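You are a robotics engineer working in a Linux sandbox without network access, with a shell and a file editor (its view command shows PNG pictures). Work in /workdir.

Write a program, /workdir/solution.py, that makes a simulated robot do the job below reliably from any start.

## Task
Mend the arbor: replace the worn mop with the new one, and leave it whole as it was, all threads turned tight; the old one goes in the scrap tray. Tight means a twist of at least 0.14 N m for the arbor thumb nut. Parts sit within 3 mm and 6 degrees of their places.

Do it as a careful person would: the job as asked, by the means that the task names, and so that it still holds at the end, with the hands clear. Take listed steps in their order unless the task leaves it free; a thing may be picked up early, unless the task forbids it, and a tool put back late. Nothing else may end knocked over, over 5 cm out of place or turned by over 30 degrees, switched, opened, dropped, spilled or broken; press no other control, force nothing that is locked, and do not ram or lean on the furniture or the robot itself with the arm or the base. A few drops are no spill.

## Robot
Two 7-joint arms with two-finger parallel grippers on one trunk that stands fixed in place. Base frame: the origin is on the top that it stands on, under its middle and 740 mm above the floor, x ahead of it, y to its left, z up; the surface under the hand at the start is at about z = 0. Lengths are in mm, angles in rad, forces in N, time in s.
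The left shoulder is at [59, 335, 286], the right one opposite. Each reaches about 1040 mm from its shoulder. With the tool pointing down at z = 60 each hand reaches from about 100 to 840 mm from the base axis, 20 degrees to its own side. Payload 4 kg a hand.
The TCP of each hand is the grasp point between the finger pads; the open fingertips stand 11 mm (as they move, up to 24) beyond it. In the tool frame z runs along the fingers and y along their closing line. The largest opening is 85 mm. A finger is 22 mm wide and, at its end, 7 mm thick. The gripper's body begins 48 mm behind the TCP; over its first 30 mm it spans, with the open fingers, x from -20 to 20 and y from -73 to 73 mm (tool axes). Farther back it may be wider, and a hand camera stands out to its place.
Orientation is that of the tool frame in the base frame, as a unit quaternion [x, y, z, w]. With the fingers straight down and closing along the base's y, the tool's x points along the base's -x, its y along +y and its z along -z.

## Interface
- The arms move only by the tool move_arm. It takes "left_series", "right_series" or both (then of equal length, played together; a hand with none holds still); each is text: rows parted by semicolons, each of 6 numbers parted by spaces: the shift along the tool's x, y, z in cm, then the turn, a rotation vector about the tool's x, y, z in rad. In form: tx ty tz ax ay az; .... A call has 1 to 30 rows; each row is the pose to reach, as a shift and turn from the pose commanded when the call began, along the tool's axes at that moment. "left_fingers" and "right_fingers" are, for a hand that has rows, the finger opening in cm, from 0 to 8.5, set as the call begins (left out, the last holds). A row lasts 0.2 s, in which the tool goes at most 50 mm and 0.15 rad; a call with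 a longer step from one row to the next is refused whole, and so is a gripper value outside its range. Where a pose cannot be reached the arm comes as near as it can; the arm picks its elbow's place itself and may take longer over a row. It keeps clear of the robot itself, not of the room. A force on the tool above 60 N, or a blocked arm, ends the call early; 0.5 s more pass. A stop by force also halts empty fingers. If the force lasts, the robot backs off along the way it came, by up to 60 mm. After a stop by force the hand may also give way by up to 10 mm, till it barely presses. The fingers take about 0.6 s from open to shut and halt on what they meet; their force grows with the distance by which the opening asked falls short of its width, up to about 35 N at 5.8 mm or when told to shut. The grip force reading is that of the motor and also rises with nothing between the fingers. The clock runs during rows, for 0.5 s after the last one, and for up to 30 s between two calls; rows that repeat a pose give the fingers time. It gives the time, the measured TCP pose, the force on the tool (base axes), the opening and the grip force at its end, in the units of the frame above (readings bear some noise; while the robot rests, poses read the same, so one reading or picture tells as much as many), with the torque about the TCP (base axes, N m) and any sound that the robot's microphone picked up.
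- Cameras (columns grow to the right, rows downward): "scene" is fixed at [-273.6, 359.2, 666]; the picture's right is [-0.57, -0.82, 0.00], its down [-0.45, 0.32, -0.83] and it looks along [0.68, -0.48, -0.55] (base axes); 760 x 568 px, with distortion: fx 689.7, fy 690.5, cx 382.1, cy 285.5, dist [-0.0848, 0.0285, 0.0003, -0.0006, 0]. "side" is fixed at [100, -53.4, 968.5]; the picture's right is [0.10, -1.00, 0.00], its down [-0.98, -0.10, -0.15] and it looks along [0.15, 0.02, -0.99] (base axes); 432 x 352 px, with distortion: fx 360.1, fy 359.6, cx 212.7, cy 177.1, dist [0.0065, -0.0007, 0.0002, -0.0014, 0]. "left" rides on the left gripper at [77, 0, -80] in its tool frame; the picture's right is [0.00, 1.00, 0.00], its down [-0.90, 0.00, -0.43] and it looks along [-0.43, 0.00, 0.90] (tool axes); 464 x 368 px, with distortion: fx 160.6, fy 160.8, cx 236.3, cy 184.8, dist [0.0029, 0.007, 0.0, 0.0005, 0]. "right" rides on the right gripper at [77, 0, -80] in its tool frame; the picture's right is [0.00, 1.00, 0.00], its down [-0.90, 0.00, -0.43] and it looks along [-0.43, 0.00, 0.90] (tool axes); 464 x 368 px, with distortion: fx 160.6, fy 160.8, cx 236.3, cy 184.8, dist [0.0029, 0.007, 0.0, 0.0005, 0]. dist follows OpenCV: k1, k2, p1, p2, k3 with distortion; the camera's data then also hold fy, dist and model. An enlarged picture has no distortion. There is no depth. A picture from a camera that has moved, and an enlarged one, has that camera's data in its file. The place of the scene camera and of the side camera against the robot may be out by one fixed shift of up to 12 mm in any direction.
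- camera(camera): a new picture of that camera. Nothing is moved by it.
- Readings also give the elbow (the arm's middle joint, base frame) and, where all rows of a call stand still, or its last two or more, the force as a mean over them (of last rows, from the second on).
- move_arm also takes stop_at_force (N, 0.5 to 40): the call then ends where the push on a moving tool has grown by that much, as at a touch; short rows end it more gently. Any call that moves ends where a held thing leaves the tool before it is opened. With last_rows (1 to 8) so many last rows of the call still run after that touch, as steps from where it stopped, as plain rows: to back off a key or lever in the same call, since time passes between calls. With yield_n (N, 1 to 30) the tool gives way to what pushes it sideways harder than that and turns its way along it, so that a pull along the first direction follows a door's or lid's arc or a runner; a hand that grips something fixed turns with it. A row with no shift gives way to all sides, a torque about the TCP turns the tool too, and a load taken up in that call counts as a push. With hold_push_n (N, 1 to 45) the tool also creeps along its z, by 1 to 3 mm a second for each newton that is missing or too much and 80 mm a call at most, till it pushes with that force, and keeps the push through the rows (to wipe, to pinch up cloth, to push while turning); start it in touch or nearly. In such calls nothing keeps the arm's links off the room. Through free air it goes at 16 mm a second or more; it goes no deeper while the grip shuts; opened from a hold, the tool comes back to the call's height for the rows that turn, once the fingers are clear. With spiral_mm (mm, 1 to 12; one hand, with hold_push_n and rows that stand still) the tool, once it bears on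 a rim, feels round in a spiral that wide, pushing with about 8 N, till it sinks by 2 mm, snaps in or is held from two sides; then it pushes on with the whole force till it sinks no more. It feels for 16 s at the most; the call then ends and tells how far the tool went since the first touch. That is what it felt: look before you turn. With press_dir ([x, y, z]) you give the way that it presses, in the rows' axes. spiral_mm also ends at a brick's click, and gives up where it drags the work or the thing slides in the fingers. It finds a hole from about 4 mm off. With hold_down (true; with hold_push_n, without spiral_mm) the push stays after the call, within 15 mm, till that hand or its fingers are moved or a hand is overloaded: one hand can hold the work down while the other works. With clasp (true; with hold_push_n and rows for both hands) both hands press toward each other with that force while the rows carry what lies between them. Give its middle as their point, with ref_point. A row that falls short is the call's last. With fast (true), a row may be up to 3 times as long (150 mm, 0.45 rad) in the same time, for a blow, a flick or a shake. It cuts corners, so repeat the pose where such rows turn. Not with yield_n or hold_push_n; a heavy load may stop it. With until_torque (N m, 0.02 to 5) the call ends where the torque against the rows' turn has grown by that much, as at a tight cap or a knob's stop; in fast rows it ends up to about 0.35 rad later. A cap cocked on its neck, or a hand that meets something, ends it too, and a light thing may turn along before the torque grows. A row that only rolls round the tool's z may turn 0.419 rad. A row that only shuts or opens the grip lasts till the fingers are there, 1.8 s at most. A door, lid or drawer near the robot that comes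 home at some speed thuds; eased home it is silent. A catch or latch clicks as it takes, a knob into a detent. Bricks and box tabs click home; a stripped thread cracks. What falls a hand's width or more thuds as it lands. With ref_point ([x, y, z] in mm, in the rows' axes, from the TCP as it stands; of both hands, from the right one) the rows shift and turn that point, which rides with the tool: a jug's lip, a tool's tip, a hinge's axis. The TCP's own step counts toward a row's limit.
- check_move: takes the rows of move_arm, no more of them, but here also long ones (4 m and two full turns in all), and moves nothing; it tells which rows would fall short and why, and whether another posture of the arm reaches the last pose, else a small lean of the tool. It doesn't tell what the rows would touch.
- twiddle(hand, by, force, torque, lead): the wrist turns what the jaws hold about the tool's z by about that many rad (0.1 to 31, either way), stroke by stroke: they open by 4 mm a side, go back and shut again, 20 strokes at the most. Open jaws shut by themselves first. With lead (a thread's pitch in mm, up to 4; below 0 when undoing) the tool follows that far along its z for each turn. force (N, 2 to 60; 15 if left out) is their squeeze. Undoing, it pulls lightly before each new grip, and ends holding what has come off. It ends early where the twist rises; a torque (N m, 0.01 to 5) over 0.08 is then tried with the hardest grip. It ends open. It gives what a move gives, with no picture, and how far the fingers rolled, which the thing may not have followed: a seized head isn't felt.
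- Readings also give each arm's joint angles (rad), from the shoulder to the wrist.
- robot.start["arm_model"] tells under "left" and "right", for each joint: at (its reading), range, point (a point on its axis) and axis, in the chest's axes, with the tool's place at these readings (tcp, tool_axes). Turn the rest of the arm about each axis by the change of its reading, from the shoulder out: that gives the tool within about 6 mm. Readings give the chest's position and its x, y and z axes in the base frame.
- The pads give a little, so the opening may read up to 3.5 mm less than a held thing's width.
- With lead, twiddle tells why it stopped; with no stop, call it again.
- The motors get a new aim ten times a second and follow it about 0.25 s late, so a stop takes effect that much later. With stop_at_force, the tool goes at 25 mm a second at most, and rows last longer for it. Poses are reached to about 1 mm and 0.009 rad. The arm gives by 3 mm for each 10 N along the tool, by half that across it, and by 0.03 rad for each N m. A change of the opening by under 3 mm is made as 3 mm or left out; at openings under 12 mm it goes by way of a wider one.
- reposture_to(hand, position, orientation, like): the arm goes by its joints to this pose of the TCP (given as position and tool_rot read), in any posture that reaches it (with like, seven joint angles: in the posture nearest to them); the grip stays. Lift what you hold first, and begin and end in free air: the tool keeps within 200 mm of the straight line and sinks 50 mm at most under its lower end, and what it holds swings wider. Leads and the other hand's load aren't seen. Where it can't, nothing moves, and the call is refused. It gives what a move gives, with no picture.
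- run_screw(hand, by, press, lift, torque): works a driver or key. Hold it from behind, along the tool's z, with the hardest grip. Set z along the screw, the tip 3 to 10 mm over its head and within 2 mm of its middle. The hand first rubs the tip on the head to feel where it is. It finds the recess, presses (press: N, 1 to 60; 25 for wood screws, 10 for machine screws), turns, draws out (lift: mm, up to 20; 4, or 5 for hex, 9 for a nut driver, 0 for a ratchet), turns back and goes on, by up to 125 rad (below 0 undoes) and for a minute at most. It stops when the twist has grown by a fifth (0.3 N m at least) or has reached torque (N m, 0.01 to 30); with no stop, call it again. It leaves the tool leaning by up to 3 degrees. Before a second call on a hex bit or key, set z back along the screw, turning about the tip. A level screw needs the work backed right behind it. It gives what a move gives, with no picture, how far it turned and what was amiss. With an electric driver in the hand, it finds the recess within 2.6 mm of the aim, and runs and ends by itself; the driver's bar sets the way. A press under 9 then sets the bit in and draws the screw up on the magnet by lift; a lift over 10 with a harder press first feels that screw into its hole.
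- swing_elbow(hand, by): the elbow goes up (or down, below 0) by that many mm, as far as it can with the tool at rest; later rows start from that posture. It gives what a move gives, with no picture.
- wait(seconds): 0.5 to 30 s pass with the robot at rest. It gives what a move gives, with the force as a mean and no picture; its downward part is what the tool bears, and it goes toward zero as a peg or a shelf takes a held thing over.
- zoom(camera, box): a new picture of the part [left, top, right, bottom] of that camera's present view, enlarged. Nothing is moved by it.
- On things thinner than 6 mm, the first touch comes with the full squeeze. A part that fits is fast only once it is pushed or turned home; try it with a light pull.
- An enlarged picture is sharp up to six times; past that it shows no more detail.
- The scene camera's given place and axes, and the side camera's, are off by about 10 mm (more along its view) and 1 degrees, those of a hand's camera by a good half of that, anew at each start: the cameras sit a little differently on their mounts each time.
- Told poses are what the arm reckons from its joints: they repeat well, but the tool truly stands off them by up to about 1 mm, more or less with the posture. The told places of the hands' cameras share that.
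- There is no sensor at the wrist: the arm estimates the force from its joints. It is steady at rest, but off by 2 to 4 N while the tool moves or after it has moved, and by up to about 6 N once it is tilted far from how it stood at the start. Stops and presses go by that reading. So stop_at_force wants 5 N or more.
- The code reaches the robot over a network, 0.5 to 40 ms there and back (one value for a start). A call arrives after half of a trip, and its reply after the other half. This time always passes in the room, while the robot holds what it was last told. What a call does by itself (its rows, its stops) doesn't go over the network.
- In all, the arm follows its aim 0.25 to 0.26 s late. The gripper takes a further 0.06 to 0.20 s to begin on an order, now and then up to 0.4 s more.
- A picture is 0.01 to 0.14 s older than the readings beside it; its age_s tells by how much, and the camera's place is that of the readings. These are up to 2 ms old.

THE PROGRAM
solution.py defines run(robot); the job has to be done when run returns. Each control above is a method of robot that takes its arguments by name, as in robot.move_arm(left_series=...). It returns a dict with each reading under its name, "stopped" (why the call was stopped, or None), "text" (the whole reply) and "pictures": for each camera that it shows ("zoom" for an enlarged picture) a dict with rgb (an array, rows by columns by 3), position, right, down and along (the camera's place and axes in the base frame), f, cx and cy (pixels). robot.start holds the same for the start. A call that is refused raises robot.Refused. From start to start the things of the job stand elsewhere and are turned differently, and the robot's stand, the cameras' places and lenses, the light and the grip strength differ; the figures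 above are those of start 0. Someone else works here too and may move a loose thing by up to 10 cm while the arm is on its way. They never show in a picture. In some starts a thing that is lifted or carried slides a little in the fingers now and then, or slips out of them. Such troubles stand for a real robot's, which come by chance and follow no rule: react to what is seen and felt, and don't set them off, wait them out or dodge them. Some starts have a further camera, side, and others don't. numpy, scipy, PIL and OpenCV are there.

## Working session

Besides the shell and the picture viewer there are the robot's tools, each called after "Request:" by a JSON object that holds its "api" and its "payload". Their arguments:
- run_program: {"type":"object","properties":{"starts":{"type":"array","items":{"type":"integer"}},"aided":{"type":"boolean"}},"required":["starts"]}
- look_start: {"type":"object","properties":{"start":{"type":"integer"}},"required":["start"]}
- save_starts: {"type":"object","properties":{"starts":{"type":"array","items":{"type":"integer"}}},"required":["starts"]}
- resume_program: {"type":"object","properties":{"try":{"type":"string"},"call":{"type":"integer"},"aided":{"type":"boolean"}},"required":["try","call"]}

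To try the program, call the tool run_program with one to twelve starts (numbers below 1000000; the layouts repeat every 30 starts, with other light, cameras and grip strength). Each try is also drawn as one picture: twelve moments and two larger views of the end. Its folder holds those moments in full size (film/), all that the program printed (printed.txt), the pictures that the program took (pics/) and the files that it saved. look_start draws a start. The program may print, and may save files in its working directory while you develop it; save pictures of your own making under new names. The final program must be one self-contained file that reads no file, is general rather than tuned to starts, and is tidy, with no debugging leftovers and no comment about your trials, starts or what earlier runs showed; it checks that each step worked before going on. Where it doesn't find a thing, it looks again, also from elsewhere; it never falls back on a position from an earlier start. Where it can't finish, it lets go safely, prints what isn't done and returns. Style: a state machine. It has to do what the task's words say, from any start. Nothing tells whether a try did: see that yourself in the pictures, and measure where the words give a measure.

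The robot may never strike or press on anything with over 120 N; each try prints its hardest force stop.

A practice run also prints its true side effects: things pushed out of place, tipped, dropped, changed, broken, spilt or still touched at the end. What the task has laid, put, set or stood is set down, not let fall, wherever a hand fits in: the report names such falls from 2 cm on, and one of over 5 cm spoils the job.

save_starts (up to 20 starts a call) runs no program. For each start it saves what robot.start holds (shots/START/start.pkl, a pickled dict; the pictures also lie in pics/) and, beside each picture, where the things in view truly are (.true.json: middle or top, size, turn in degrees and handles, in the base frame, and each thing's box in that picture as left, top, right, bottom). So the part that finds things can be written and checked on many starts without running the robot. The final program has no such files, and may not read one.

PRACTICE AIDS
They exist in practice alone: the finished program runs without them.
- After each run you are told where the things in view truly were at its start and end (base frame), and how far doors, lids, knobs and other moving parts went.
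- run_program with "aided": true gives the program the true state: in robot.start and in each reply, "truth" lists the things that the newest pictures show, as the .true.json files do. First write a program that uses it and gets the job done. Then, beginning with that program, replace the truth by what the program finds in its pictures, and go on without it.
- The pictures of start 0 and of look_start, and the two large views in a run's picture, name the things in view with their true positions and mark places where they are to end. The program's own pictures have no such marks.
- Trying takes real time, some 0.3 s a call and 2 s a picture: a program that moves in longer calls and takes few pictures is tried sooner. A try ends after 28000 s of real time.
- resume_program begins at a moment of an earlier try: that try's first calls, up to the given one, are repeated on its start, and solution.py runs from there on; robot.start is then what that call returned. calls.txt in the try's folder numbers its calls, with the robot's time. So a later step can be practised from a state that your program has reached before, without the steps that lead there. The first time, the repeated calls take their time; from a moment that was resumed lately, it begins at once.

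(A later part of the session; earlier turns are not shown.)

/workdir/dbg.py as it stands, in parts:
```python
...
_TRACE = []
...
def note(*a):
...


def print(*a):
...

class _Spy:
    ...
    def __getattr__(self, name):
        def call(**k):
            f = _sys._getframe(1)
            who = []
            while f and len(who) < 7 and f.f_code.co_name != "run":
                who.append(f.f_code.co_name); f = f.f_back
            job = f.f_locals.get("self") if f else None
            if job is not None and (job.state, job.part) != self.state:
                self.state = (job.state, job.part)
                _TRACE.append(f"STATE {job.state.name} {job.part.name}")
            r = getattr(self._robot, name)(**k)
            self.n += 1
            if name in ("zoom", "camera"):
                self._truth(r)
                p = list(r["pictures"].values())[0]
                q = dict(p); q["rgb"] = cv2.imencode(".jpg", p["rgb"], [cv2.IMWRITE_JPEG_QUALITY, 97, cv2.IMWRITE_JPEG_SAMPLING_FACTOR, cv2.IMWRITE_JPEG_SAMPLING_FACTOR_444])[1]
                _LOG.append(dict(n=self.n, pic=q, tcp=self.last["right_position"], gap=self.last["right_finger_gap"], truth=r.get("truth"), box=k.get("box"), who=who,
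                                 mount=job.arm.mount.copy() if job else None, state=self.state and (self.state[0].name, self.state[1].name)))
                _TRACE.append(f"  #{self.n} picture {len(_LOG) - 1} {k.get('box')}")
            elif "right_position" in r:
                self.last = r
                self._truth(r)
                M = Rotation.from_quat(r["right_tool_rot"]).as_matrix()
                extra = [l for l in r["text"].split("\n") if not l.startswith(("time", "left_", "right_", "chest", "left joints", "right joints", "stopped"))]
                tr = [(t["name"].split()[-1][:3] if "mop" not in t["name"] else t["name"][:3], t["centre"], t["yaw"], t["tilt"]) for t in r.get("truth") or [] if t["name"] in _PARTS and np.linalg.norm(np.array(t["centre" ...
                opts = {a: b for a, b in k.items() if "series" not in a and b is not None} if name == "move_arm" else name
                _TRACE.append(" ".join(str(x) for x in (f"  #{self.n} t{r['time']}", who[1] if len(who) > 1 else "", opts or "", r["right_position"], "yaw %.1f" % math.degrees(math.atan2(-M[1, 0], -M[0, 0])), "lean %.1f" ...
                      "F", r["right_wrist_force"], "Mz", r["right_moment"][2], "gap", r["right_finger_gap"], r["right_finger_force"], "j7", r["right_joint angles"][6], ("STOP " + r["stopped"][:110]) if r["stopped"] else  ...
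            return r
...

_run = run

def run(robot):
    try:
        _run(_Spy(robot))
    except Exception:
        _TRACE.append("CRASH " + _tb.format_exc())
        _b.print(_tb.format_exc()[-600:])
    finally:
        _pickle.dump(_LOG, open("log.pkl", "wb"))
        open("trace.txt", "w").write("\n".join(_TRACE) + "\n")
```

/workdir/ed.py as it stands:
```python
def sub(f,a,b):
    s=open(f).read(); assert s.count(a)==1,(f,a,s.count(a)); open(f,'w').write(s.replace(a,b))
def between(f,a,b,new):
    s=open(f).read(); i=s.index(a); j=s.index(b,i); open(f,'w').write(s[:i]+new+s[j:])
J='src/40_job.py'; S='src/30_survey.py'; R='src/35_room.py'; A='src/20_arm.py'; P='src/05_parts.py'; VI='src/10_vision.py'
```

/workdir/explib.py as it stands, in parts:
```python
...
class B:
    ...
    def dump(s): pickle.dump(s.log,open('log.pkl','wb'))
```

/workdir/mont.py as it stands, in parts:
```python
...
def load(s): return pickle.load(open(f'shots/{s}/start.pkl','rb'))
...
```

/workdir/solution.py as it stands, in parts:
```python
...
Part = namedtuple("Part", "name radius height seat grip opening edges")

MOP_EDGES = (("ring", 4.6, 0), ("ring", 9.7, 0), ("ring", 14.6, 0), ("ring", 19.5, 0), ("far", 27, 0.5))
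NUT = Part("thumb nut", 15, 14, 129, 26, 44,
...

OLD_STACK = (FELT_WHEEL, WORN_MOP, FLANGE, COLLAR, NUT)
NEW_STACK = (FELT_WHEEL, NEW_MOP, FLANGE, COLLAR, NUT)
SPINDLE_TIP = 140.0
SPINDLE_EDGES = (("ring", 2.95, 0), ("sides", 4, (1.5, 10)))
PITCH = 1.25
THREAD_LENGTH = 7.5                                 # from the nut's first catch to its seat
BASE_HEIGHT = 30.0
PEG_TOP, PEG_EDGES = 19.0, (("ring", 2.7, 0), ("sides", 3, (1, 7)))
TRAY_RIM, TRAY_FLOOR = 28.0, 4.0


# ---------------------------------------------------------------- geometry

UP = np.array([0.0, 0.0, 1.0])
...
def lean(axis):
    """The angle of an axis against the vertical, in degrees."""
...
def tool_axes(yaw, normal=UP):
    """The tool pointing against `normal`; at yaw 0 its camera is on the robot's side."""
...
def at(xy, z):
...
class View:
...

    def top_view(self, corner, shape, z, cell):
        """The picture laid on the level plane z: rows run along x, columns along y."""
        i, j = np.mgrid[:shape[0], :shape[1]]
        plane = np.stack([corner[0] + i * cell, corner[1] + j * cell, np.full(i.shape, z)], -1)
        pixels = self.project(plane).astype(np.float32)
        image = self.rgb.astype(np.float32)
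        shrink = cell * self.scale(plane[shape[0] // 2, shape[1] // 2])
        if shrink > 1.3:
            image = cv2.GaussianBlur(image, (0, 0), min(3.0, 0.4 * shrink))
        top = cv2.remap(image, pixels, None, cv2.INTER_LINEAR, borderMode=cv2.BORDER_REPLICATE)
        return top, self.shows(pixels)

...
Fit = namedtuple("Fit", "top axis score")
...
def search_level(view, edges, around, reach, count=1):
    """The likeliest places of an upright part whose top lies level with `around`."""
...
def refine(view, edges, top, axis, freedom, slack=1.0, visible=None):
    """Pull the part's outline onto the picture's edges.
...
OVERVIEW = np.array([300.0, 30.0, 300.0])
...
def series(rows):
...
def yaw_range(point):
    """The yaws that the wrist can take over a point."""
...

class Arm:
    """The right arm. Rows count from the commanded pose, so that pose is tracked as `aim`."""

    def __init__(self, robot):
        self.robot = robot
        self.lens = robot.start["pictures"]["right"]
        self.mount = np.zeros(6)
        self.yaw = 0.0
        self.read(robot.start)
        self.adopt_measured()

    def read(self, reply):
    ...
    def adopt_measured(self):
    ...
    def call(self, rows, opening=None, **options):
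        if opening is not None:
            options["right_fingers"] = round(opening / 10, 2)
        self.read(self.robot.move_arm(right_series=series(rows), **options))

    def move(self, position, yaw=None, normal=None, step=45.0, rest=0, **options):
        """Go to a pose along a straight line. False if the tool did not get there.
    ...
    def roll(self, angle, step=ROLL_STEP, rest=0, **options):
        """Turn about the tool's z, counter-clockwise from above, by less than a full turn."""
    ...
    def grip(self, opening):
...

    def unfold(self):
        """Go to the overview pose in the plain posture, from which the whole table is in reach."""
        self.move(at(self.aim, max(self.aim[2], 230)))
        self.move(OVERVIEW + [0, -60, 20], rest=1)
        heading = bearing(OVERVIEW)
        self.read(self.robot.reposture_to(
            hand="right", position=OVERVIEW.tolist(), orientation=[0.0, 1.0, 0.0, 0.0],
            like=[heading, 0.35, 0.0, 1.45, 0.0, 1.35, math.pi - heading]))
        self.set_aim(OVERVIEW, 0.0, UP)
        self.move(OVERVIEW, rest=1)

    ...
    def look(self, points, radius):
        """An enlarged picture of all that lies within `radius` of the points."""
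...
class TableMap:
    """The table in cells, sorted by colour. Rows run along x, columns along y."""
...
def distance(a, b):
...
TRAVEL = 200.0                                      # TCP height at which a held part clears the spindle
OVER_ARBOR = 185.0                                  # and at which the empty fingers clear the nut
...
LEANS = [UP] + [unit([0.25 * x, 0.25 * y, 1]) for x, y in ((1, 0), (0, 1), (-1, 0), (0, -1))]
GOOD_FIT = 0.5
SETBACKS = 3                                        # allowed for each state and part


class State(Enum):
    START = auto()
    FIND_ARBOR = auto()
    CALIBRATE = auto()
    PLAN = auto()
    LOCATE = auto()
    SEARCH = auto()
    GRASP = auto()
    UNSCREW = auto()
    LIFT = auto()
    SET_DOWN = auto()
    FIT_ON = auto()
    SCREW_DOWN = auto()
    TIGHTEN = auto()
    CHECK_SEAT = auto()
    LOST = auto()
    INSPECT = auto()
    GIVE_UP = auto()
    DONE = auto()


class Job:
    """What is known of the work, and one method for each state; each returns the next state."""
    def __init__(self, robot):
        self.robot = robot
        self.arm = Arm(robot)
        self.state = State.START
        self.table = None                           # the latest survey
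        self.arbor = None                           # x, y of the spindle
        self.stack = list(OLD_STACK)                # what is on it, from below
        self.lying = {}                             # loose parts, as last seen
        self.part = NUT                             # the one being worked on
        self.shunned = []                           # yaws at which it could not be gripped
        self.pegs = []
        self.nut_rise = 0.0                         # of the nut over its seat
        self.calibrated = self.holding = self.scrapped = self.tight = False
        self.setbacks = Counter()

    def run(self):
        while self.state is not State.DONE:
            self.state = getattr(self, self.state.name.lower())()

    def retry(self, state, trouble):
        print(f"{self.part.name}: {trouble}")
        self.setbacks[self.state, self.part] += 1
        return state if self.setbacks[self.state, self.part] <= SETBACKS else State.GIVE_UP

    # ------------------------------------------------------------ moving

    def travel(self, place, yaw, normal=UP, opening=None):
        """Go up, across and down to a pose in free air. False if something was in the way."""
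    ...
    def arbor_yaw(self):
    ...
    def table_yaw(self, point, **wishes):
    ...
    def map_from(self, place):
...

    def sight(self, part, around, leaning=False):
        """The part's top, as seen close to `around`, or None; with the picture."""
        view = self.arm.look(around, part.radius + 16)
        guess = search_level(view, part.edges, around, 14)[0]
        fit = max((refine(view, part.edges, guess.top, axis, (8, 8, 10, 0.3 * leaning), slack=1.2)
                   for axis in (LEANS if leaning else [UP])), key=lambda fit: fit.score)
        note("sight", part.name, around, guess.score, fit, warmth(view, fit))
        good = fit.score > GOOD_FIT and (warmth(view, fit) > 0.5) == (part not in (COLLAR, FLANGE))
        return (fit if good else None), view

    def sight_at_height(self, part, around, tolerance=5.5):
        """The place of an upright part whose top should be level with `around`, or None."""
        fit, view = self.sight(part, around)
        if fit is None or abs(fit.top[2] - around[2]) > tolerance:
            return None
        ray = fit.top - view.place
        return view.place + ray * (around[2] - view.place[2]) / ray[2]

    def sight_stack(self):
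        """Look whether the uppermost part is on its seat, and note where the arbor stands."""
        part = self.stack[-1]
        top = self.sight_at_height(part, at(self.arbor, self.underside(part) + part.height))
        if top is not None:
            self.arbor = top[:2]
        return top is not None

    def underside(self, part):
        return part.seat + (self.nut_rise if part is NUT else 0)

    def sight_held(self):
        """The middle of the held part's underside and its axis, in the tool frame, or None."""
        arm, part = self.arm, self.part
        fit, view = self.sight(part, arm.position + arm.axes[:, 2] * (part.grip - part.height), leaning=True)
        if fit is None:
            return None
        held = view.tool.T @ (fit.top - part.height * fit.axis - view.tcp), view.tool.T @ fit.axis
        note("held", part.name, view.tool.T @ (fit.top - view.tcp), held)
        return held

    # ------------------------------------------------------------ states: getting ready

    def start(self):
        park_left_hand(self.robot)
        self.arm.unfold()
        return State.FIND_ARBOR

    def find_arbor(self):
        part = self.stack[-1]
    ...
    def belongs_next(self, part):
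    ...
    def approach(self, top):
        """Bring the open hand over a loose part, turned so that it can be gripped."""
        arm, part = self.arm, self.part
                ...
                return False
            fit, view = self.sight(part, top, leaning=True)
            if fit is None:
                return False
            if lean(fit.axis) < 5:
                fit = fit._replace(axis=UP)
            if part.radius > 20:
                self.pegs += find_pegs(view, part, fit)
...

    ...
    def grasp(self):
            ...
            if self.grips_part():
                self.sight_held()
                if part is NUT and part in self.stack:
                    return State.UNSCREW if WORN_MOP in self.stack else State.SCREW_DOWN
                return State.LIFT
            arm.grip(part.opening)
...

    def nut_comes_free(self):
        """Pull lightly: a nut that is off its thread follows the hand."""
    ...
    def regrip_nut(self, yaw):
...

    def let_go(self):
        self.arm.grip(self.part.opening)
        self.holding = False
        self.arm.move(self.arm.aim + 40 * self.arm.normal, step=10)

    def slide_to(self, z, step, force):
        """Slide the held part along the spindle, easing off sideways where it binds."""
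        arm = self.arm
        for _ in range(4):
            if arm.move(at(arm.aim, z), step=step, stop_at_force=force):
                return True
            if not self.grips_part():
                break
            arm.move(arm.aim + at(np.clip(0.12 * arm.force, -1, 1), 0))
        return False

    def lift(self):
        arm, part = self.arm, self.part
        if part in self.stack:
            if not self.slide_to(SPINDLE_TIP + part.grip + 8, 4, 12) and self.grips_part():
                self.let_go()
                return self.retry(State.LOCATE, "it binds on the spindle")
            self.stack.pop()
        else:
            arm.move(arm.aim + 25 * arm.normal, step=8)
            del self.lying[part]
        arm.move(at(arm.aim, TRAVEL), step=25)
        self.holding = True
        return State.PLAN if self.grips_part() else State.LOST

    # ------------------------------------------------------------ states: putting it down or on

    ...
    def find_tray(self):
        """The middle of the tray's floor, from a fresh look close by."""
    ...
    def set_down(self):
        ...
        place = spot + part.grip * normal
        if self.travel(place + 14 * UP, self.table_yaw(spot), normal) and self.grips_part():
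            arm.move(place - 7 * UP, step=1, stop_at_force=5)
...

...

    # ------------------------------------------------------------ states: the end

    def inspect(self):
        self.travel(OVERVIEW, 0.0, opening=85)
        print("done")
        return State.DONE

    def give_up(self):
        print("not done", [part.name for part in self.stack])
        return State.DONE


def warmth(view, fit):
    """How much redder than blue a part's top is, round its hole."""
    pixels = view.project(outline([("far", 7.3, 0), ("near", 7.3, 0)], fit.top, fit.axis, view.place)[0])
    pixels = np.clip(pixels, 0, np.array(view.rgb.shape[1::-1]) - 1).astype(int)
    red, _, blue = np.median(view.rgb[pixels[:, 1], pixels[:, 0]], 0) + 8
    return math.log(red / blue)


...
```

```bash
cd /workdir; cat > e1.py <<'EOF'
from ed import *
between(P,'MOP_EDGES =','OLD_STACK','''MOP_EDGES = (("ring", 4.4, 0), ("ring", 9.95, 0), ("ring", 14.7, 0), ("ring", 19.7, 0), ("far", 27.05, 0))
NUT = Part("thumb nut", 15, 14, 129, 26, 44,
           (("ring", 14.9, 0.1), ("near", 14.15, 0), ("ring", 4.35, 0), ("near", 14.9, 8.8)))
COLLAR = Part("collar", 10, 16, 112, 28, 38,
              (("ring", 10, 0.6), ("near", 9.4, 0), ("ring", 4.9, 0), ("far", 4.4, 0.6), ("near", 10, 15.3)))
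FLANGE = Part("flange", 16, 8, 104, 26, 48,
              (("ring", 15.9, 0.6), ("near", 15.3, 0), ("ring", 4.9, 0), ("far", 4.45, 0.6)))
WORN_MOP = Part("worn mop", 28, 14, 90, 22, 72, MOP_EDGES)
NEW_MOP = Part("new mop", 28, 14, 90, 23, 72, MOP_EDGES)
FELT_WHEEL = Part("felt wheel", 25, 12, 66, 0, 0, (("ring", 25, 0.4), ("near", 10, 0), ("ring", 10, -11.5)))

''')
sub(P,'''TRAY_RIM, TRAY_FLOOR = 28.0, 4.0
''','''TRAY_RIM, TRAY_FLOOR = 28.0, 4.0
LEVELS = (0.0, TRAY_FLOOR, 10.0, BASE_HEIGHT)       # table, tray, peg board and the arbor's base
TIGHT = 0.14                                        # N m
''')
sub(VI,'''    def top_view(self''','''    def shifted(self, point, level, normal=UP):
        """A seen point, moved along its line of sight until its height along `normal` is `level`."""
        ray = point - self.place
        return self.place + ray * (level - self.place @ normal) / (ray @ normal)

    def top_view(self''')
sub(A,'''class Arm:
''','''class Dropped(Exception):
    """What the fingers carried is no longer between them."""


class Arm:
''')
sub(A,'''        self.yaw = 0.0
        self.read''','''        self.yaw = 0.0
        self.load = None                            # the width of what is being carried
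        self.read''')
sub(A,'''        self.read(self.robot.move_arm(right_series=series(rows), **options))
''','''            self.load = None
        self.read(self.robot.move_arm(right_series=series(rows), **options))
        if self.load and (self.gap < self.load - 6 or "left the tool" in (self.stopped or "")):
            self.load = None
            self.adopt_measured()
            raise Dropped
''')
sub(A,'''    def unfold(self):''','''    def feel_in(self):
        """Feel round for the pin that the held part bears on, and push the part down over it."""
        self.call([np.zeros(6)] * 2, hold_push_n=8, spiral_mm=4)
        self.adopt_measured()

    def unfold(self):''')

between(J,'GOOD_FIT =','class State','''GOOD_FIT = 0.5
SEEN_HIGH = 0.8                                     # blurred edges make a part look this much nearer
FIRM = TIGHT + 0.07                                 # leaves room for the noise of the torque reading
SETBACKS = 4                                        # allowed for each state and part


''')
sub(J,'''    FIT_ON = auto()
    SCREW_DOWN''','''    FIT_ON = auto()
    THREAD_ON = auto()
    SCREW_DOWN''')
sub(J,'''        self.calibrated = self.holding = self.scrapped = self.tight = False
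''','''        self.calibrated = self.scrapped = self.tight = False
''')
sub(J,'''            self.state = getattr(self, self.state.name.lower())()
''','''            try:
                self.state = getattr(self, self.state.name.lower())()
            except Dropped:
                self.state = State.LOST

    @property
    def holding(self):
        return self.arm.load is not None
''')
between(J,'    def sight(self','    # ------------------------------------------------------------ states: getting ready','''    def sight(self, part, around, leaning=False):
        """The part's top, as seen close to `around`, or None; with the picture."""
        view = self.arm.look(around, part.radius + 16)
        guess = search_level(view, part.edges, around, 14)[0]
        fit = refine(view, part.edges, guess.top, UP, (8, 8, 10, 0), slack=1.2)
        if leaning:
            tilted = max((refine(view, part.edges, guess.top, axis, (8, 8, 10, 0.3), slack=1.2) for axis in LEANS),
                         key=lambda fit: fit.score)
            if lean(tilted.axis) > 5 and tilted.score > fit.score + 0.05:
                fit = tilted
        note("sight", part.name, around, guess.score, fit, warmth(view, fit))
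        good = fit.score > GOOD_FIT and (warmth(view, fit) > 0.5) == (part not in (COLLAR, FLANGE))
        return (fit if good else None), view

    def sight_loose(self, around):
        """The loose part in work, put exactly on its level if it lies flat; with the picture."""
        part = self.part
        fit, view = self.sight(part, around, leaning=True)
        if fit is not None:
            seen = fit.top[2] - SEEN_HIGH
            known = min((level + part.height for level in LEVELS), key=lambda z: abs(z - seen))
            flat = not lean(fit.axis) and abs(known - seen) < 2
            fit = fit._replace(top=view.shifted(fit.top, known if flat else seen))
        return fit, view

    def sight_stack(self):
        """Look whether the uppermost part is on the spindle, and note where the arbor stands."""
        part = self.stack[-1]
        fit, view = self.sight(part, at(self.arbor, self.underside(part) + part.height))
        if fit is None:
            return False
        rise = fit.top[2] - SEEN_HIGH - part.seat - part.height
        if not -3.5 < rise < 3.5 + THREAD_LENGTH * (part is NUT):
            return False
        if part is NUT:
            self.nut_rise = min(rise, THREAD_LENGTH) if rise > 1 else 0.0
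        self.arbor = view.shifted(fit.top, self.underside(part) + part.height)[:2]
        return True

    def underside(self, part):
        return part.seat + (self.nut_rise if part is NUT else 0)

    def sight_held(self):
        """The middle of the held part's underside and its axis, in the tool frame, or None."""
        arm, part = self.arm, self.part
        along = arm.axes[:, 2]
        expected = arm.position + along * (part.grip - part.height)
        fit, view = self.sight(part, expected, leaning=True)
        if fit is None:
            return None
        top = fit.top
        if abs((top - expected) @ along) < 2:
            top = view.shifted(top, (top + expected) @ along / 2, along)
        held = view.tool.T @ (top - part.height * fit.axis - view.tcp), view.tool.T @ fit.axis
        note("held", part.name, view.tool.T @ (fit.top - view.tcp), held)
        return held

''')
sub(J,'''            fit, view = self.sight(part, top, leaning=True)
            if fit is None:
                return False
            if lean(fit.axis) < 5:
                fit = fit._replace(axis=UP)
''','''            fit, view = self.sight_loose(top)
            if fit is None:
                return False
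''')
sub(J,'''                self.sight_held()
                if part is NUT and part in self.stack:
                    return State.UNSCREW if WORN_MOP in self.stack else State.SCREW_DOWN
''','''                if part is NUT and part in self.stack:
                    return State.UNSCREW if WORN_MOP in self.stack else State.THREAD_ON
''')
between(J,'    def let_go(self','    # ------------------------------------------------------------ states: putting','''    def let_go(self):
        self.arm.grip(self.part.opening)
        self.arm.move(self.arm.aim + 40 * self.arm.normal, step=10)

    def slide_to(self, z, step, force):
        """Slide the held part along the spindle, easing off sideways where it binds."""
        arm = self.arm
        for _ in range(4):
            if arm.move(at(arm.aim, z), step=step, stop_at_force=force):
                return True
            arm.move(arm.aim + at(np.clip(0.12 * arm.force, -1, 1), 0))
        return False

    def lift(self):
        arm, part = self.arm, self.part
        arm.load = arm.gap
        if part in self.stack:
            self.stack.pop()
            if not self.slide_to(SPINDLE_TIP + part.grip + 8, 4, 12):
                self.stack.append(part)
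                arm.move(at(arm.aim, self.underside(part) + part.grip), step=2, stop_at_force=7)
                self.let_go()
                return self.retry(State.LOCATE, "it binds on the spindle")
        else:
            del self.lying[part]
            arm.move(arm.aim + 25 * arm.normal, step=8)
        arm.move(at(arm.aim, TRAVEL), step=25)
        return State.PLAN

''')
between(J,'        if self.travel(place + 14','    # ------------------------------------------------------------ states: the end','''        if not self.travel(place + 14 * UP, self.table_yaw(spot), normal):
            self.table = self.map_from(OVERVIEW)
            return self.retry(State.SET_DOWN, "its place is taken")
        arm.move(place - 7 * UP, step=1, stop_at_force=5)
        self.let_go()
        fit, _ = self.sight_loose(spot + part.height * UP)
        if fit is None:
            return State.LOST
        self.lying[part] = fit
        self.scrapped |= part is WORN_MOP
        return State.PLAN

    def fit_on(self):
        arm, part, yaw = self.arm, self.part, self.arbor_yaw()
        self.travel(at(self.arbor, TRAVEL - 5) - 35 * tool_axes(yaw)[:, 0], yaw)
        if not self.sight_stack():
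            return self.retry(State.FIND_ARBOR, "the arbor has moved")
        tip = at(self.arbor, SPINDLE_TIP)
        fit = refine(arm.look(tip, 15), SPINDLE_EDGES, tip, UP, (1.5, 1.5, 0, 0))
        note("tip", tip, fit)
        if fit.score > GOOD_FIT and distance(fit.top, tip) < 1.5:
            tip = fit.top
        held = self.sight_held()
        if held is None:
            return self.retry(State.SET_DOWN, "it sits badly in the fingers")
        hole, axis = held
        normal = tool_axes(yaw) @ axis * [-1, -1, 1] if lean(axis) > 4 else UP
        touch = tip - tool_axes(yaw, normal) @ hole
        touch = touch + OFFSET  # note
        seat = touch[2] - SPINDLE_TIP + part.seat + THREAD_LENGTH * (part is NUT)
        arm.move(touch + 15 * UP, yaw, normal)
        arm.move(touch + 4 * UP, step=5, rest=2)
        arm.move(touch - 7 * UP, step=1, stop_at_force=8)
        note("entered", touch[2] - arm.position[2])
        if arm.position[2] > touch[2] - 2.2:
            arm.feel_in()
            note("felt", touch[2] - arm.position[2])
        if seat + 4 < arm.position[2] < touch[2] - 2.2:
            self.slide_to(seat + 4, 3, 10) and arm.move(at(arm.aim, seat - 6), step=1, stop_at_force=7)
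        note("seated", arm.position[2] - seat)
        if arm.position[2] > seat + 1.5:
            self.slide_to(touch[2] + 8, 4, 12)
            return self.retry(State.FIT_ON, "it caught on the spindle")
        self.stack.append(part)
        if part is NUT:
            arm.load, self.nut_rise = None, THREAD_LENGTH
            return State.THREAD_ON
        self.let_go()
        return State.CHECK_SEAT

    def check_seat(self):
        self.travel(at(self.arbor, OVER_ARBOR), self.arbor_yaw())
        if not self.sight_stack():
            return self.retry(State.FIND_ARBOR, "it does not show on its seat")
        if self.part is NUT and self.nut_rise:
            self.tight = False
            return self.retry(State.PLAN, "it is not down on the collar")
        return State.PLAN

    # ------------------------------------------------------------ states: screwing the nut on

    def stroke_down(self):
        """Turn the nut clockwise as far as the wrist goes, or until it resists."""
        arm, start = self.arm, self.arm.yaw
        arm.roll(yaw_range(self.arbor)[0] + 0.1 - start, until_torque=0.22 if self.nut_rise < 2 * PITCH else 0.45)
        self.nut_rise = max(0.0, self.nut_rise - PITCH * (start - arm.yaw) / math.tau)

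    def twist_on_nut(self, turn):
        """Turn on a little and let go: the fall of the torque reading is the twist that the nut bore."""
        arm = self.arm
        arm.roll(-turn, step=0.04, rest=2)
        loaded = arm.twist
        arm.grip(NUT.opening)
        arm.roll(0.0, rest=1)
        note("twist", loaded - arm.twist, self.nut_rise)
        return loaded - arm.twist

    def thread_on(self):
        arm = self.arm
        for _ in range(4):
            arm.move(arm.aim - 1.5 * UP)
            self.stroke_down()
            arm.move(at(arm.aim, arm.position[2]))
            if not self.nut_comes_free():
                return State.SCREW_DOWN
            arm.move(arm.aim - 7 * UP, step=1, stop_at_force=6)
            self.nut_rise = THREAD_LENGTH
            if not self.regrip_nut(self.arbor_yaw()):
                break
        self.let_go()
        return self.retry(State.LOCATE, "it does not catch the thread")

    def screw_down(self):
        arm = self.arm
        first, last = yaw_range(self.arbor)
        for _ in range(30):
            if not self.regrip_nut(last if arm.yaw < first + 0.9 else arm.yaw):
                break
            self.stroke_down()
            if (arm.stopped or not self.nut_rise) and self.twist_on_nut(0.06) > FIRM:
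                return State.TIGHTEN
        self.let_go()
        return self.retry(State.LOCATE, "it does not run down")

    def tighten(self):
        self.nut_rise = 0.0
        if self.regrip_nut(self.arbor_yaw()) and self.twist_on_nut(0.12) > FIRM:
            self.tight = True
            self.let_go()
            return State.CHECK_SEAT
        return self.retry(State.SCREW_DOWN, "it still turns")

    def lost(self):
        part = self.part
        self.lying.pop(part, None)
        if self.belongs_next(part) or (*self.stack, part) == OLD_STACK[:len(self.stack) + 1]:
            self.stack.append(part)
            self.travel(at(self.arbor, TRAVEL), self.arbor_yaw(), opening=85)
            if self.sight_stack():
                return self.retry(State.PLAN, "it slipped out onto the spindle")
            self.stack.pop()
        return self.retry(State.SEARCH, "it slipped out")

''')
between(J,'    def inspect(self','def warmth','''    def inspect(self):
        self.part = WORN_MOP
        tray = self.find_tray()
        if tray is None or not self.approach(tray + WORN_MOP.height * UP):
            self.scrapped = False
            self.lying.pop(WORN_MOP, None)
            return self.retry(State.SEARCH, "it does not show in the tray")
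        self.travel(OVERVIEW, 0.0, opening=85)
        print("The arbor is mended and the worn mop lies in the scrap tray.")
        return State.DONE

    def give_up(self):
        print("not done", [part.name for part in self.stack])
        return State.DONE


''')
EOF
python e1.py
cat >> dbg.py <<'EOF'
EOF
python - <<'EOF'
from ed import *
sub('dbg.py','''                _TRACE.append(f"STATE {job.state.name} {job.part.name}")
''','''                _TRACE.append(f"STATE {job.state.name} {job.part.name} after {self.n}")
''')
between('dbg.py','_run = run','    except Exception','''OFFSET = np.zeros(3)
_RESUME = None
_SNAPS = {}
_BYNAME = {p.name: p for p in OLD_STACK + NEW_STACK}


def _plain(x):
    if isinstance(x, Part): return ("P", x.name)
    if isinstance(x, State): return ("S", x.name)
    if isinstance(x, Fit): return ("F", [_plain(y) for y in x])
    if isinstance(x, TableMap): return ("T", _plain({k: v for k, v in x.__dict__.items() if k != "colour"}))
    if isinstance(x, Counter): return ("C", [])
    if isinstance(x, dict): return ("D", [(_plain(k), _plain(v)) for k, v in x.items()])
    if isinstance(x, list): return ("L", [_plain(y) for y in x])
    return ("V", x)


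def _rich(x):
    k, v = x
    if k == "P": return _BYNAME[v]
    if k == "S": return State[v]
    if k == "F": return Fit(*[_rich(y) for y in v])
    if k == "T":
        t = TableMap.__new__(TableMap); t.__dict__.update(_rich(v)); return t
    if k == "C": return Counter()
    if k == "D": return {_rich(a): _rich(b) for a, b in v}
    if k == "L": return [_rich(y) for y in v]
    return v


def _snap(job, n):
    import zlib
    arm = {k: v for k, v in job.arm.__dict__.items() if k != "robot"}
    arm["lens"] = dict(cx=arm["lens"]["cx"], cy=arm["lens"]["cy"], f=arm["lens"]["f"], rgb=np.zeros(arm["lens"]["rgb"].shape[:2] + (0,)))
    _SNAPS[n] = zlib.compress(_pickle.dumps((_plain({k: v for k, v in job.__dict__.items() if k not in ("robot", "arm")}), arm)))


def _hook(job):
    pass


def _start(robot):
    import zlib, base64
    if _RESUME is None:
        job = Job(robot)
    else:
        robot.n, blob = _RESUME
        state, arm = _pickle.loads(zlib.decompress(base64.b64decode(blob)))
        job = Job.__new__(Job); job.__dict__.update(_rich(state)); job.robot = robot
        job.arm = Arm.__new__(Arm); job.arm.__dict__.update(arm); job.arm.robot = robot
        robot.last = dict(right_position=job.arm.position.tolist(), right_finger_gap=job.arm.gap)
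    for s in State:
        if s is not State.DONE:
            def wrapped(f=getattr(job, s.name.lower())):
                _snap2(job, robot.n); return f()
            _WRAP[s.name.lower()] = wrapped
    job.__class__ = type("Job", (Job,), {k: (lambda self, w=w: w()) for k, w in _WRAP.items()})
    _hook(job)
    job.run()


_WRAP = {}


def _snap2(job, n):
    if n not in _SNAPS: _snap(job, n)


def run(robot):
    try:
        _start(_Spy(robot))
''')
sub('dbg.py','''        open("trace.txt"''','''        _pickle.dump(_SNAPS, open("snaps.pkl", "wb"))
        open("trace.txt"''')
sub('dbg.py','len(who) < 7 and','len(who) < 30 and')
EOF
cat > build.py <<'EOF'
"""python build.py [final | RUNDIR CALL [hookfile]]"""
import sys,glob,re,pickle,base64
src=''.join(open(f).read() for f in sorted(glob.glob('src/*.py')))
a=sys.argv[1:]
if a[:1]==['final']:
    src=''.join(l for l in src.splitlines(True) if not re.match(r'\s*note\(',l) and not l.rstrip().endswith('# note'))
else:
    src+=open('dbg.py').read()
    if len(a)>=2:
        S=pickle.load(open(f'runs/{a[0]}/snaps.pkl','rb')); n=int(a[1])
        src+=f'\n_RESUME = ({n}, {base64.b64encode(S[n])!r})\n'
    if len(a) in(1,3): src+=open(a[-1]).read()
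open('solution.py','w').write(src); compile(src,'solution.py','exec'); print(len(src.splitlines()),'lines')
EOF
python build.py; python -m pyflakes solution.py 2>&1 | head; sed -n 200,204p runs/015_start2/calls.txt; grep -n '#20[0-4] ' runs/015_start2/trace.txt | cut -c1-80
```

```text
1286 lines
python3.13: No module named pyflakes
200 336.2 s move_arm
201 337.1 s move_arm
202 337.1 s zoom
203 337.9 s move_arm
204 339.6 s move_arm
253:  #200 t336.2 move  [198.1, -67.7, 154.4] yaw 37.8 lean 0.4 F [-0.1, -1.5, -
255:  #201 t337.1 move  [198.2, -67.0, 184.8] yaw 37.7 lean 0.3 F [0.2, -1.5, -0
256:  #202 picture 33 [190, 144, 289, 222]
259:  #203 t337.9 move  [198.1, -66.7, 199.8] yaw 37.7 lean 0.4 F [0.0, -1.1, -0
260:  #204 t339.6 move {'right_fingers': 4.8} [390.7, -5.5, 199.9] yaw -0.0 lean
```

Request:
{"api": "run_program", "payload": {"starts": [0,1,3,4], "aided": true}}

```text
start 0: the program ran to its end; ended at 603 s after 350 calls; force stops 0; side effects: none; picture: runs/016_start0/film.png
truly, at the start (base frame, mm): polishing arbor middle [203.0, 10.0, 70.0], turned -67.0 degrees; felt wheel middle [203.0, 10.0, 72.0], turned -67.0 degrees; new mop middle [380.0, 181.0, 13.0], turned 161.0 degrees; arbor flange middle [203.0, 10.0, 108.0], turned -67.0 degrees; arbor collar middle [203.0, 10.0, 120.0], turned -67.0 degrees; arbor thumb nut middle [203.0, 10.0, 136.0], turned -67.0 degrees; worn mop middle [203.0, 10.0, 97.0], turned -67.0 degrees; scrap top [319.0, -165.0, 4.0], turned -95.0 degrees; arbor leaflet middle [589.0, 73.0, 133.0], turned -82.0 degrees; mop peg board middle [283.0, 264.0, 10.0], turned -88.0 degrees; scrap tray middle [319.0, -165.0, 14.0], turned -95.0 degrees
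truly, at the end (base frame, mm): polishing arbor middle [203.0, 10.0, 70.0], turned -67.0 degrees; felt wheel middle [203.0, 10.0, 72.0], turned -67.0 degrees; new mop middle [203.0, 10.0, 97.0], turned -159.0 degrees; arbor flange middle [203.0, 10.0, 108.0], turned -66.0 degrees; arbor collar middle [203.0, 10.0, 120.0], turned -69.0 degrees; arbor thumb nut middle [203.0, 10.0, 136.0], turned 55.0 degrees; worn mop middle [319.0, -165.0, 11.0], turned -108.0 degrees; scrap top [319.0, -165.0, 4.0], turned -95.0 degrees; duster middle [318.0, 550.0, 23.0], its own corners [[354.0, 573.0, 1.0], [297.0, 632.0, 1.0], [340.0, 638.0, 28.0], [269.0, 469.0, 1.0]], 18% lying open; scrap tray middle [319.0, -165.0, 14.0], turned -95.0 degrees; arbor leaflet middle [589.0, 73.0, 133.0], turned -82.0 degrees; mop peg board middle [283.0, 264.0, 10.0], turned -88.0 degrees
thumb nut: it slipped out
new mop: it caught on the spindle
The arbor is mended and the worn mop lies in the scrap tray.

start 1: the program ran to its end; ended at 773 s after 425 calls; force stops 0; side effects: none; picture: runs/016_start1/film.png
truly, at the start (base frame, mm): polishing arbor middle [329.0, 33.0, 70.0], turned -110.0 degrees; felt wheel middle [329.0, 33.0, 72.0], turned -110.0 degrees; new mop middle [348.0, 184.0, 7.0], turned 29.0 degrees; arbor flange middle [329.0, 33.0, 108.0], turned -110.0 degrees; arbor collar middle [329.0, 33.0, 120.0], turned -110.0 degrees; arbor thumb nut middle [329.0, 33.0, 136.0], turned -110.0 degrees; worn mop middle [329.0, 33.0, 97.0], turned -110.0 degrees; scrap top [264.0, -138.0, 4.0], turned -103.0 degrees; arbor leaflet middle [546.0, -17.0, 133.0], turned -96.0 degrees; scrap tray middle [264.0, -138.0, 14.0], turned -103.0 degrees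; mop peg board middle [235.0, 274.0, 10.0], turned -86.0 degrees
truly, at the end (base frame, mm): polishing arbor middle [329.0, 33.0, 70.0], turned -110.0 degrees; felt wheel middle [329.0, 33.0, 72.0], turned -110.0 degrees; new mop middle [347.0, 183.0, 7.0], turned 27.0 degrees; arbor flange middle [386.0, 195.0, 11.0], turned 111.0 degrees; arbor collar middle [192.0, -7.0, 8.0], turned 161.0 degrees; arbor thumb nut middle [209.0, 65.0, 7.0], turned -26.0 degrees; worn mop middle [329.0, 33.0, 97.0], turned -110.0 degrees; scrap top [264.0, -138.0, 4.0], turned -103.0 degrees; scrap tray middle [264.0, -138.0, 14.0], turned -103.0 degrees; duster middle [268.0, 549.0, 23.0], its own corners [[304.0, 573.0, 1.0], [247.0, 632.0, 1.0], [290.0, 638.0, 28.0], [219.0, 469.0, 1.0]], 18% lying open; arbor leaflet middle [546.0, -17.0, 133.0], turned -96.0 degrees
flange: it slipped out
flange: not in sight
flange: not in sight
flange: not in sight
flange: not in sight
flange: not in sight
not done ['felt wheel', 'worn mop']

start 3: the program ran to its end; ended at 438 s after 278 calls; force stops 0; side effects: pa collar is still touched; picture: runs/016_start3/film.png
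truly, at the start (base frame, mm): polishing arbor middle [178.0, 76.0, 70.0], turned -104.0 degrees; felt wheel middle [178.0, 76.0, 72.0], turned -104.0 degrees; new mop middle [248.0, 250.0, 17.0], turned 50.0 degrees; arbor flange middle [178.0, 76.0, 108.0], turned -104.0 degrees; arbor collar middle [178.0, 76.0, 120.0], turned -104.0 degrees; arbor thumb nut middle [178.0, 76.0, 136.0], turned -104.0 degrees; worn mop middle [178.0, 76.0, 97.0], turned -104.0 degrees; scrap top [261.0, -92.0, 4.0], turned -82.0 degrees; arbor leaflet middle [533.0, 51.0, 133.0], turned -88.0 degrees; scrap tray middle [261.0, -92.0, 14.0], turned -82.0 degrees; mop peg board middle [240.0, 310.0, 10.0], turned -90.0 degrees
truly, at the end (base frame, mm): polishing arbor middle [178.0, 76.0, 70.0], turned -104.0 degrees; felt wheel middle [178.0, 76.0, 72.0], turned -104.0 degrees; new mop middle [179.0, 76.0, 97.0], turned 99.0 degrees; arbor flange middle [178.0, 76.0, 108.0], turned -104.0 degrees; arbor collar middle [201.0, 102.0, 175.0], turned -106.0 degrees; arbor thumb nut middle [306.0, 54.0, 7.0], turned -107.0 degrees; worn mop middle [262.0, -92.0, 11.0], turned -153.0 degrees; scrap top [261.0, -92.0, 4.0], turned -82.0 degrees; scrap tray middle [261.0, -92.0, 14.0], turned -82.0 degrees; duster middle [268.0, 600.0, 23.0], its own corners [[304.0, 623.0, 1.0], [247.0, 682.0, 1.0], [290.0, 688.0, 28.0], [219.0, 519.0, 1.0]], 18% lying open; mop peg board middle [240.0, 310.0, 10.0], turned -90.0 degrees; arbor leaflet middle [533.0, 51.0, 133.0], turned -88.0 degrees
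collar: the arbor has moved
collar: the arbor has moved
collar: the arbor has moved
collar: the arbor has moved
collar: the arbor has moved
not done ['felt wheel', 'new mop', 'flange']

start 4: the program ran to its end; ended at 600 s after 328 calls; force stops 0; side effects: none; picture: runs/016_start4/film.png
truly, at the start (base frame, mm): polishing arbor middle [220.0, 61.0, 70.0], turned -91.0 degrees; felt wheel middle [220.0, 61.0, 72.0], turned -91.0 degrees; new mop middle [298.0, 247.0, 17.0], turned 78.0 degrees; arbor flange middle [220.0, 61.0, 108.0], turned -91.0 degrees; arbor collar middle [220.0, 61.0, 120.0], turned -91.0 degrees; arbor thumb nut middle [220.0, 61.0, 136.0], turned -91.0 degrees; worn mop middle [220.0, 61.0, 97.0], turned -91.0 degrees; scrap top [267.0, -143.0, 4.0], turned -99.0 degrees; arbor leaflet middle [533.0, 63.0, 133.0], turned -101.0 degrees; scrap tray middle [267.0, -143.0, 14.0], turned -99.0 degrees; copper wire spool middle [625.0, 675.0, 24.0], turned 90.0 degrees; duster middle [268.0, 600.0, 23.0], its own corners [[304.0, 623.0, 1.0], [247.0, 682.0, 1.0], [290.0, 688.0, 28.0], [219.0, 519.0, 1.0]], 18% lying open; mop peg board middle [240.0, 310.0, 10.0], turned -90.0 degrees; brass wire spool middle [610.0, 760.0, 24.0], turned 90.0 degrees
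truly, at the end (base frame, mm): polishing arbor middle [220.0, 61.0, 70.0], turned -91.0 degrees; felt wheel middle [220.0, 61.0, 72.0], turned -91.0 degrees; new mop middle [219.0, 62.0, 97.0], turned 121.0 degrees; arbor flange middle [220.0, 62.0, 108.0], turned -91.0 degrees; arbor collar middle [220.0, 61.0, 120.0], turned -91.0 degrees; arbor thumb nut middle [220.0, 61.0, 136.0], turned 24.0 degrees; worn mop middle [268.0, -143.0, 11.0], turned -135.0 degrees; scrap top [267.0, -143.0, 4.0], turned -99.0 degrees; duster middle [268.0, 600.0, 23.0], its own corners [[304.0, 623.0, 1.0], [247.0, 682.0, 1.0], [290.0, 688.0, 28.0], [219.0, 519.0, 1.0]], 18% lying open; arbor leaflet middle [533.0, 63.0, 133.0], turned -101.0 degrees; scrap tray middle [267.0, -143.0, 14.0], turned -99.0 degrees; mop peg board middle [240.0, 310.0, 10.0], turned -90.0 degrees
The arbor is mended and the worn mop lies in the scrap tray.
```

```bash
cd /workdir; for s in 0 4; do echo "== $s"; grep -v '^  #' runs/016_start$s/trace.txt | grep -v 'NOTE sight\|STATE \(LOCATE\|GRASP\|LIFT\|SET_DOWN\|CHECK\)' | cut -c1-150; done; echo; grep -A14 'NOTE held new' runs/016_start0/trace.txt | head -18 | cut -c1-330
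```

```text
== 0
STATE START thumb nut after 0
STATE FIND_ARBOR thumb nut after 6
    NOTE arbor [195.59   1.64  30.  ] ([203.45   1.31 143.  ] [0. 0. 1.] 0.80) ([203.86   1.44 142.38] [-0. -0.  1.] 0.84)
STATE CALIBRATE thumb nut after 12
    NOTE mount [-3.14  5.86  0.55] [-0.33 -0.52  0.43] [202.85   9.22 143.  ] [0.18 0.21 0.46 0.09 0.1  0.04]
STATE UNSCREW thumb nut after 42
MOVED arbor thumb nut [151.0, 121.0, 181.0] -> [139.0, 188.0, 7.0] tilt 0
STATE LOST thumb nut after 94
PRINT thumb nut: it slipped out
STATE SEARCH thumb nut after 98
    NOTE blot [139.91 184.7   18.  ] 75.22
STATE SEARCH new mop after 167
    NOTE blot [380.61 178.83  18.  ] 119.62
STATE FIT_ON new mop after 185
    NOTE tip [202.71   9.3  140.  ] ([203.11   9.54 140.  ] [-0. -0.  1.] 0.83)
    NOTE held new mop [ 0.04 -0.25  9.33] ([ 0.17 -0.2  23.17] [ 0. -0. -1.])
    NOTE entered 6.77
    NOTE seated 30.23
PRINT new mop: it caught on the spindle
    NOTE tip [202.75   9.26 140.  ] ([203.22   9.52 140.  ] [-0. -0.  1.] 0.84)
    NOTE held new mop [-0.08 -0.21  9.5 ] ([ 0.09 -0.26 23.25] [ 0.  0. -1.])
    NOTE entered 6.85
    NOTE seated 0.15
STATE FIT_ON flange after 229
    NOTE tip [202.97   9.79 140.  ] ([203.22   9.53 140.  ] [-0. -0.  1.] 0.73)
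    NOTE held flange [-0.2  -0.09 17.85] ([-0.3  -0.1  25.92] [ 0.01  0.   -1.  ])
    NOTE entered 7.12
    NOTE seated -0.52
STATE FIT_ON collar after 255
    NOTE tip [202.92   9.48 140.  ] ([203.24   9.31 140.  ] [ 0. -0.  1.] 0.71)
    NOTE held collar [ 0.15 -0.15 11.29] ([-0.15 -0.15 27.65] [ 0. -0. -1.])
    NOTE entered 7.05
    NOTE seated -0.35
STATE FIT_ON thumb nut after 281
    NOTE tip [202.5    9.46 140.  ] ([203.28   9.78 140.  ] [-0. -0.  1.] 0.80)
    NOTE held thumb nut [-0.41 -0.03 13.87] ([ 0.28  0.05 26.94] [ 0. -0. -1.])
    NOTE entered 2.74
    NOTE seated 0.76
STATE THREAD_ON thumb nut after 289
STATE SCREW_DOWN thumb nut after 294
    NOTE twist 0.38 0.00
STATE TIGHTEN thumb nut after 327
    NOTE twist 0.49 0.00
STATE INSPECT worn mop after 338
PRINT The arbor is mended and the worn mop lies in the scrap tray.
== 4
STATE START thumb nut after 0
STATE FIND_ARBOR thumb nut after 6
    NOTE arbor [218.27  62.15  30.  ] ([223.8   64.76 143.  ] [0. 0. 1.] 0.60) ([220.07  61.47 153.52] [ 0. -0.  1.] 0.83)
STATE CALIBRATE thumb nut after 12
    NOTE mount [ 2.44  0.07 12.75] [-0.01 -0.72 -0.03] [219.07  61.12 143.  ] [0.13 0.2  0.54 0.17 0.11 0.13]
STATE UNSCREW thumb nut after 42
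STATE SEARCH new mop after 161
    NOTE blot [296.28 250.93  18.  ] 118.22
STATE FIT_ON new mop after 179
    NOTE tip [219.39  61.18 140.  ] ([219.54  61.54 140.  ] [-0.  0.  1.] 0.74)
    NOTE held new mop [-0.09 -0.09  9.54] ([ 0.19 -0.11 23.27] [-0.  0. -1.])
    NOTE entered 7.07
    NOTE seated 0.43
STATE FIT_ON flange after 205
    NOTE tip [219.29  62.1  140.  ] ([219.48  61.42 140.  ] [-0. -0.  1.] 0.63)
    NOTE held flange [ 0.66  0.   17.84] ([ 0.61  0.02 25.92] [-0. -0. -1.])
    NOTE entered 7.42
    NOTE seated 0.58
STATE FIT_ON collar after 233
    NOTE tip [219.77  61.78 140.  ] ([219.45  61.3  140.  ] [-0.  0.  1.] 0.68)
    NOTE held collar [ 0.14  0.01 11.15] ([-0.2  -0.02 27.58] [-0.01  0.   -1.  ])
    NOTE entered 6.98
    NOTE seated -0.08
STATE FIT_ON thumb nut after 259
    NOTE tip [219.29  61.48 140.  ] ([219.29  61.4  140.  ] [-0. -0.  1.] 0.76)
    NOTE held thumb nut [-0.15 -0.03 12.15] ([ 0.01  0.02 26.08] [-0.01 -0.   -1.  ])
    NOTE entered 3.48
    NOTE seated 0.02
STATE THREAD_ON thumb nut after 267
STATE SCREW_DOWN thumb nut after 272
    NOTE twist 0.38 0.00
STATE TIGHTEN thumb nut after 305
    NOTE twist 0.39 0.00
STATE INSPECT worn mop after 316
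PRINT The arbor is mended and the worn mop lies in the scrap tray.

    NOTE held new mop [ 0.04 -0.25  9.33] ([ 0.17 -0.2  23.17] [ 0. -0. -1.])
  #191 t325.4 move  [203.2, 10.1, 178.9] yaw 42.1 lean 0.2 F [-1.9, -0.1, 0.9] Mz -0.29 gap 54.8 34.0 j7 2.532   [('new', [203.0, 10.0, 163.0], -159.0, 0)]
  #192 t327.0 move  [202.6, 9.8, 167.4] yaw 42.1 lean 0.3 F [-1.5, 0.5, 1.4] Mz -0.15 gap 54.8 34.8 j7 2.524   [('new', [202.0, 10.0, 151.0], -159.0, 0)]
  #193 t329.9 move {'stop_at_force': 8} [202.9, 9.9, 156.4] yaw 42.1 lean 0.3 F [-0.3, -0.5, 0.4] Mz -0.05 gap 54.8 34.7 j7 2.51   [('new', [203.0, 10.0, 140.0], -159.0, 0)]
    NOTE entered 6.77
  #194 t331.8 move {'stop_at_force': 10} [203.0, 10.3, 143.4] yaw 42.1 lean 0.3 F [-2.0, -0.6, 3.2] Mz -0.02 gap 54.8 34.6 j7 2.492 STOP stopped in row 7 (right hand): the force on the tool changed by as much as was asked; the commanded pose now l  [('new', [203.0, 11.0, 127.0], -159.0, 0)]
  #195 t332.6 move  [203.1, 10.3, 143.4] yaw 42.1 lean 0.3 F [-2.0, -0.5, 2.6] Mz -0.05 gap 54.8 34.6 j7 2.492   [('new', [203.0, 11.0, 127.0], -159.0, 0)]
  #196 t333.7 move {'stop_at_force': 10} [203.1, 10.3, 143.4] yaw 42.1 lean 0.3 F [-0.9, -0.2, 2.5] Mz 0.0 gap 54.8 34.9 j7 2.491 STOP stopped in row 3 (right hand): the force on the tool changed by as much as was asked; the commanded pose now l  [('new', [203.0, 11.0, 127.0], -159.0, 0)]
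  #197 t334.4 move  [203.1, 10.3, 143.4] yaw 42.1 lean 0.3 F [-0.7, -0.2, 2.3] Mz 0.01 gap 54.8 35.0 j7 2.491   [('new', [203.0, 11.0, 127.0], -159.0, 0)]
  #198 t335.5 move {'stop_at_force': 10} [203.1, 10.4, 143.4] yaw 42.1 lean 0.3 F [-0.9, -1.0, 2.2] Mz -0.24 gap 54.8 34.3 j7 2.489 STOP stopped in row 3 (right hand): the force on the tool changed by as much as was asked; the commanded pose now l  [('new', [203.0, 11.0, 127.0], -159.0, 0)]
  #199 t336.3 move  [202.8, 9.4, 143.4] yaw 42.1 lean 0.3 F [0.8, 0.0, 1.5] Mz -0.25 gap 54.8 34.6 j7 2.489   [('new', [203.0, 10.0, 127.0], -159.0, 0)]
  #200 t337.4 move {'stop_at_force': 10} [202.8, 9.4, 143.4] yaw 42.1 lean 0.3 F [-0.5, -0.3, 2.2] Mz -0.28 gap 54.8 34.7 j7 2.489 STOP stopped in row 3 (right hand): the force on the tool changed by as much as was asked; the commanded pose now l  [('new', [203.0, 10.0, 127.0], -159.0, 0)]
  #201 t338.1 move  [202.8, 9.4, 143.4] yaw 42.1 lean 0.3 F [-0.6, -0.4, 1.6] Mz -0.28 gap 54.8 34.2 j7 2.489   [('new', [203.0, 10.0, 127.0], -159.0, 0)]
    NOTE seated 30.23
  #202 t340.0 move {'stop_at_force': 12} [201.8, 10.0, 170.8] yaw 42.1 lean 0.3 F [-1.8, -0.7, -1.7] Mz -0.21 gap 54.8 34.7 j7 2.513   [('new', [202.0, 10.0, 155.0], -159.0, 0)]
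--
    NOTE held new mop [-0.08 -0.21  9.5 ] ([ 0.09 -0.26 23.25] [ 0.  0. -1.])
  #209 t343.6 move  [202.7, 10.0, 178.6] yaw 42.7 lean 0.4 F [0.3, 0.7, 1.5] Mz -0.18 gap 54.8 34.3 j7 2.51   [('new', [203.0, 10.0, 162.0], -159.0, 0)]
```

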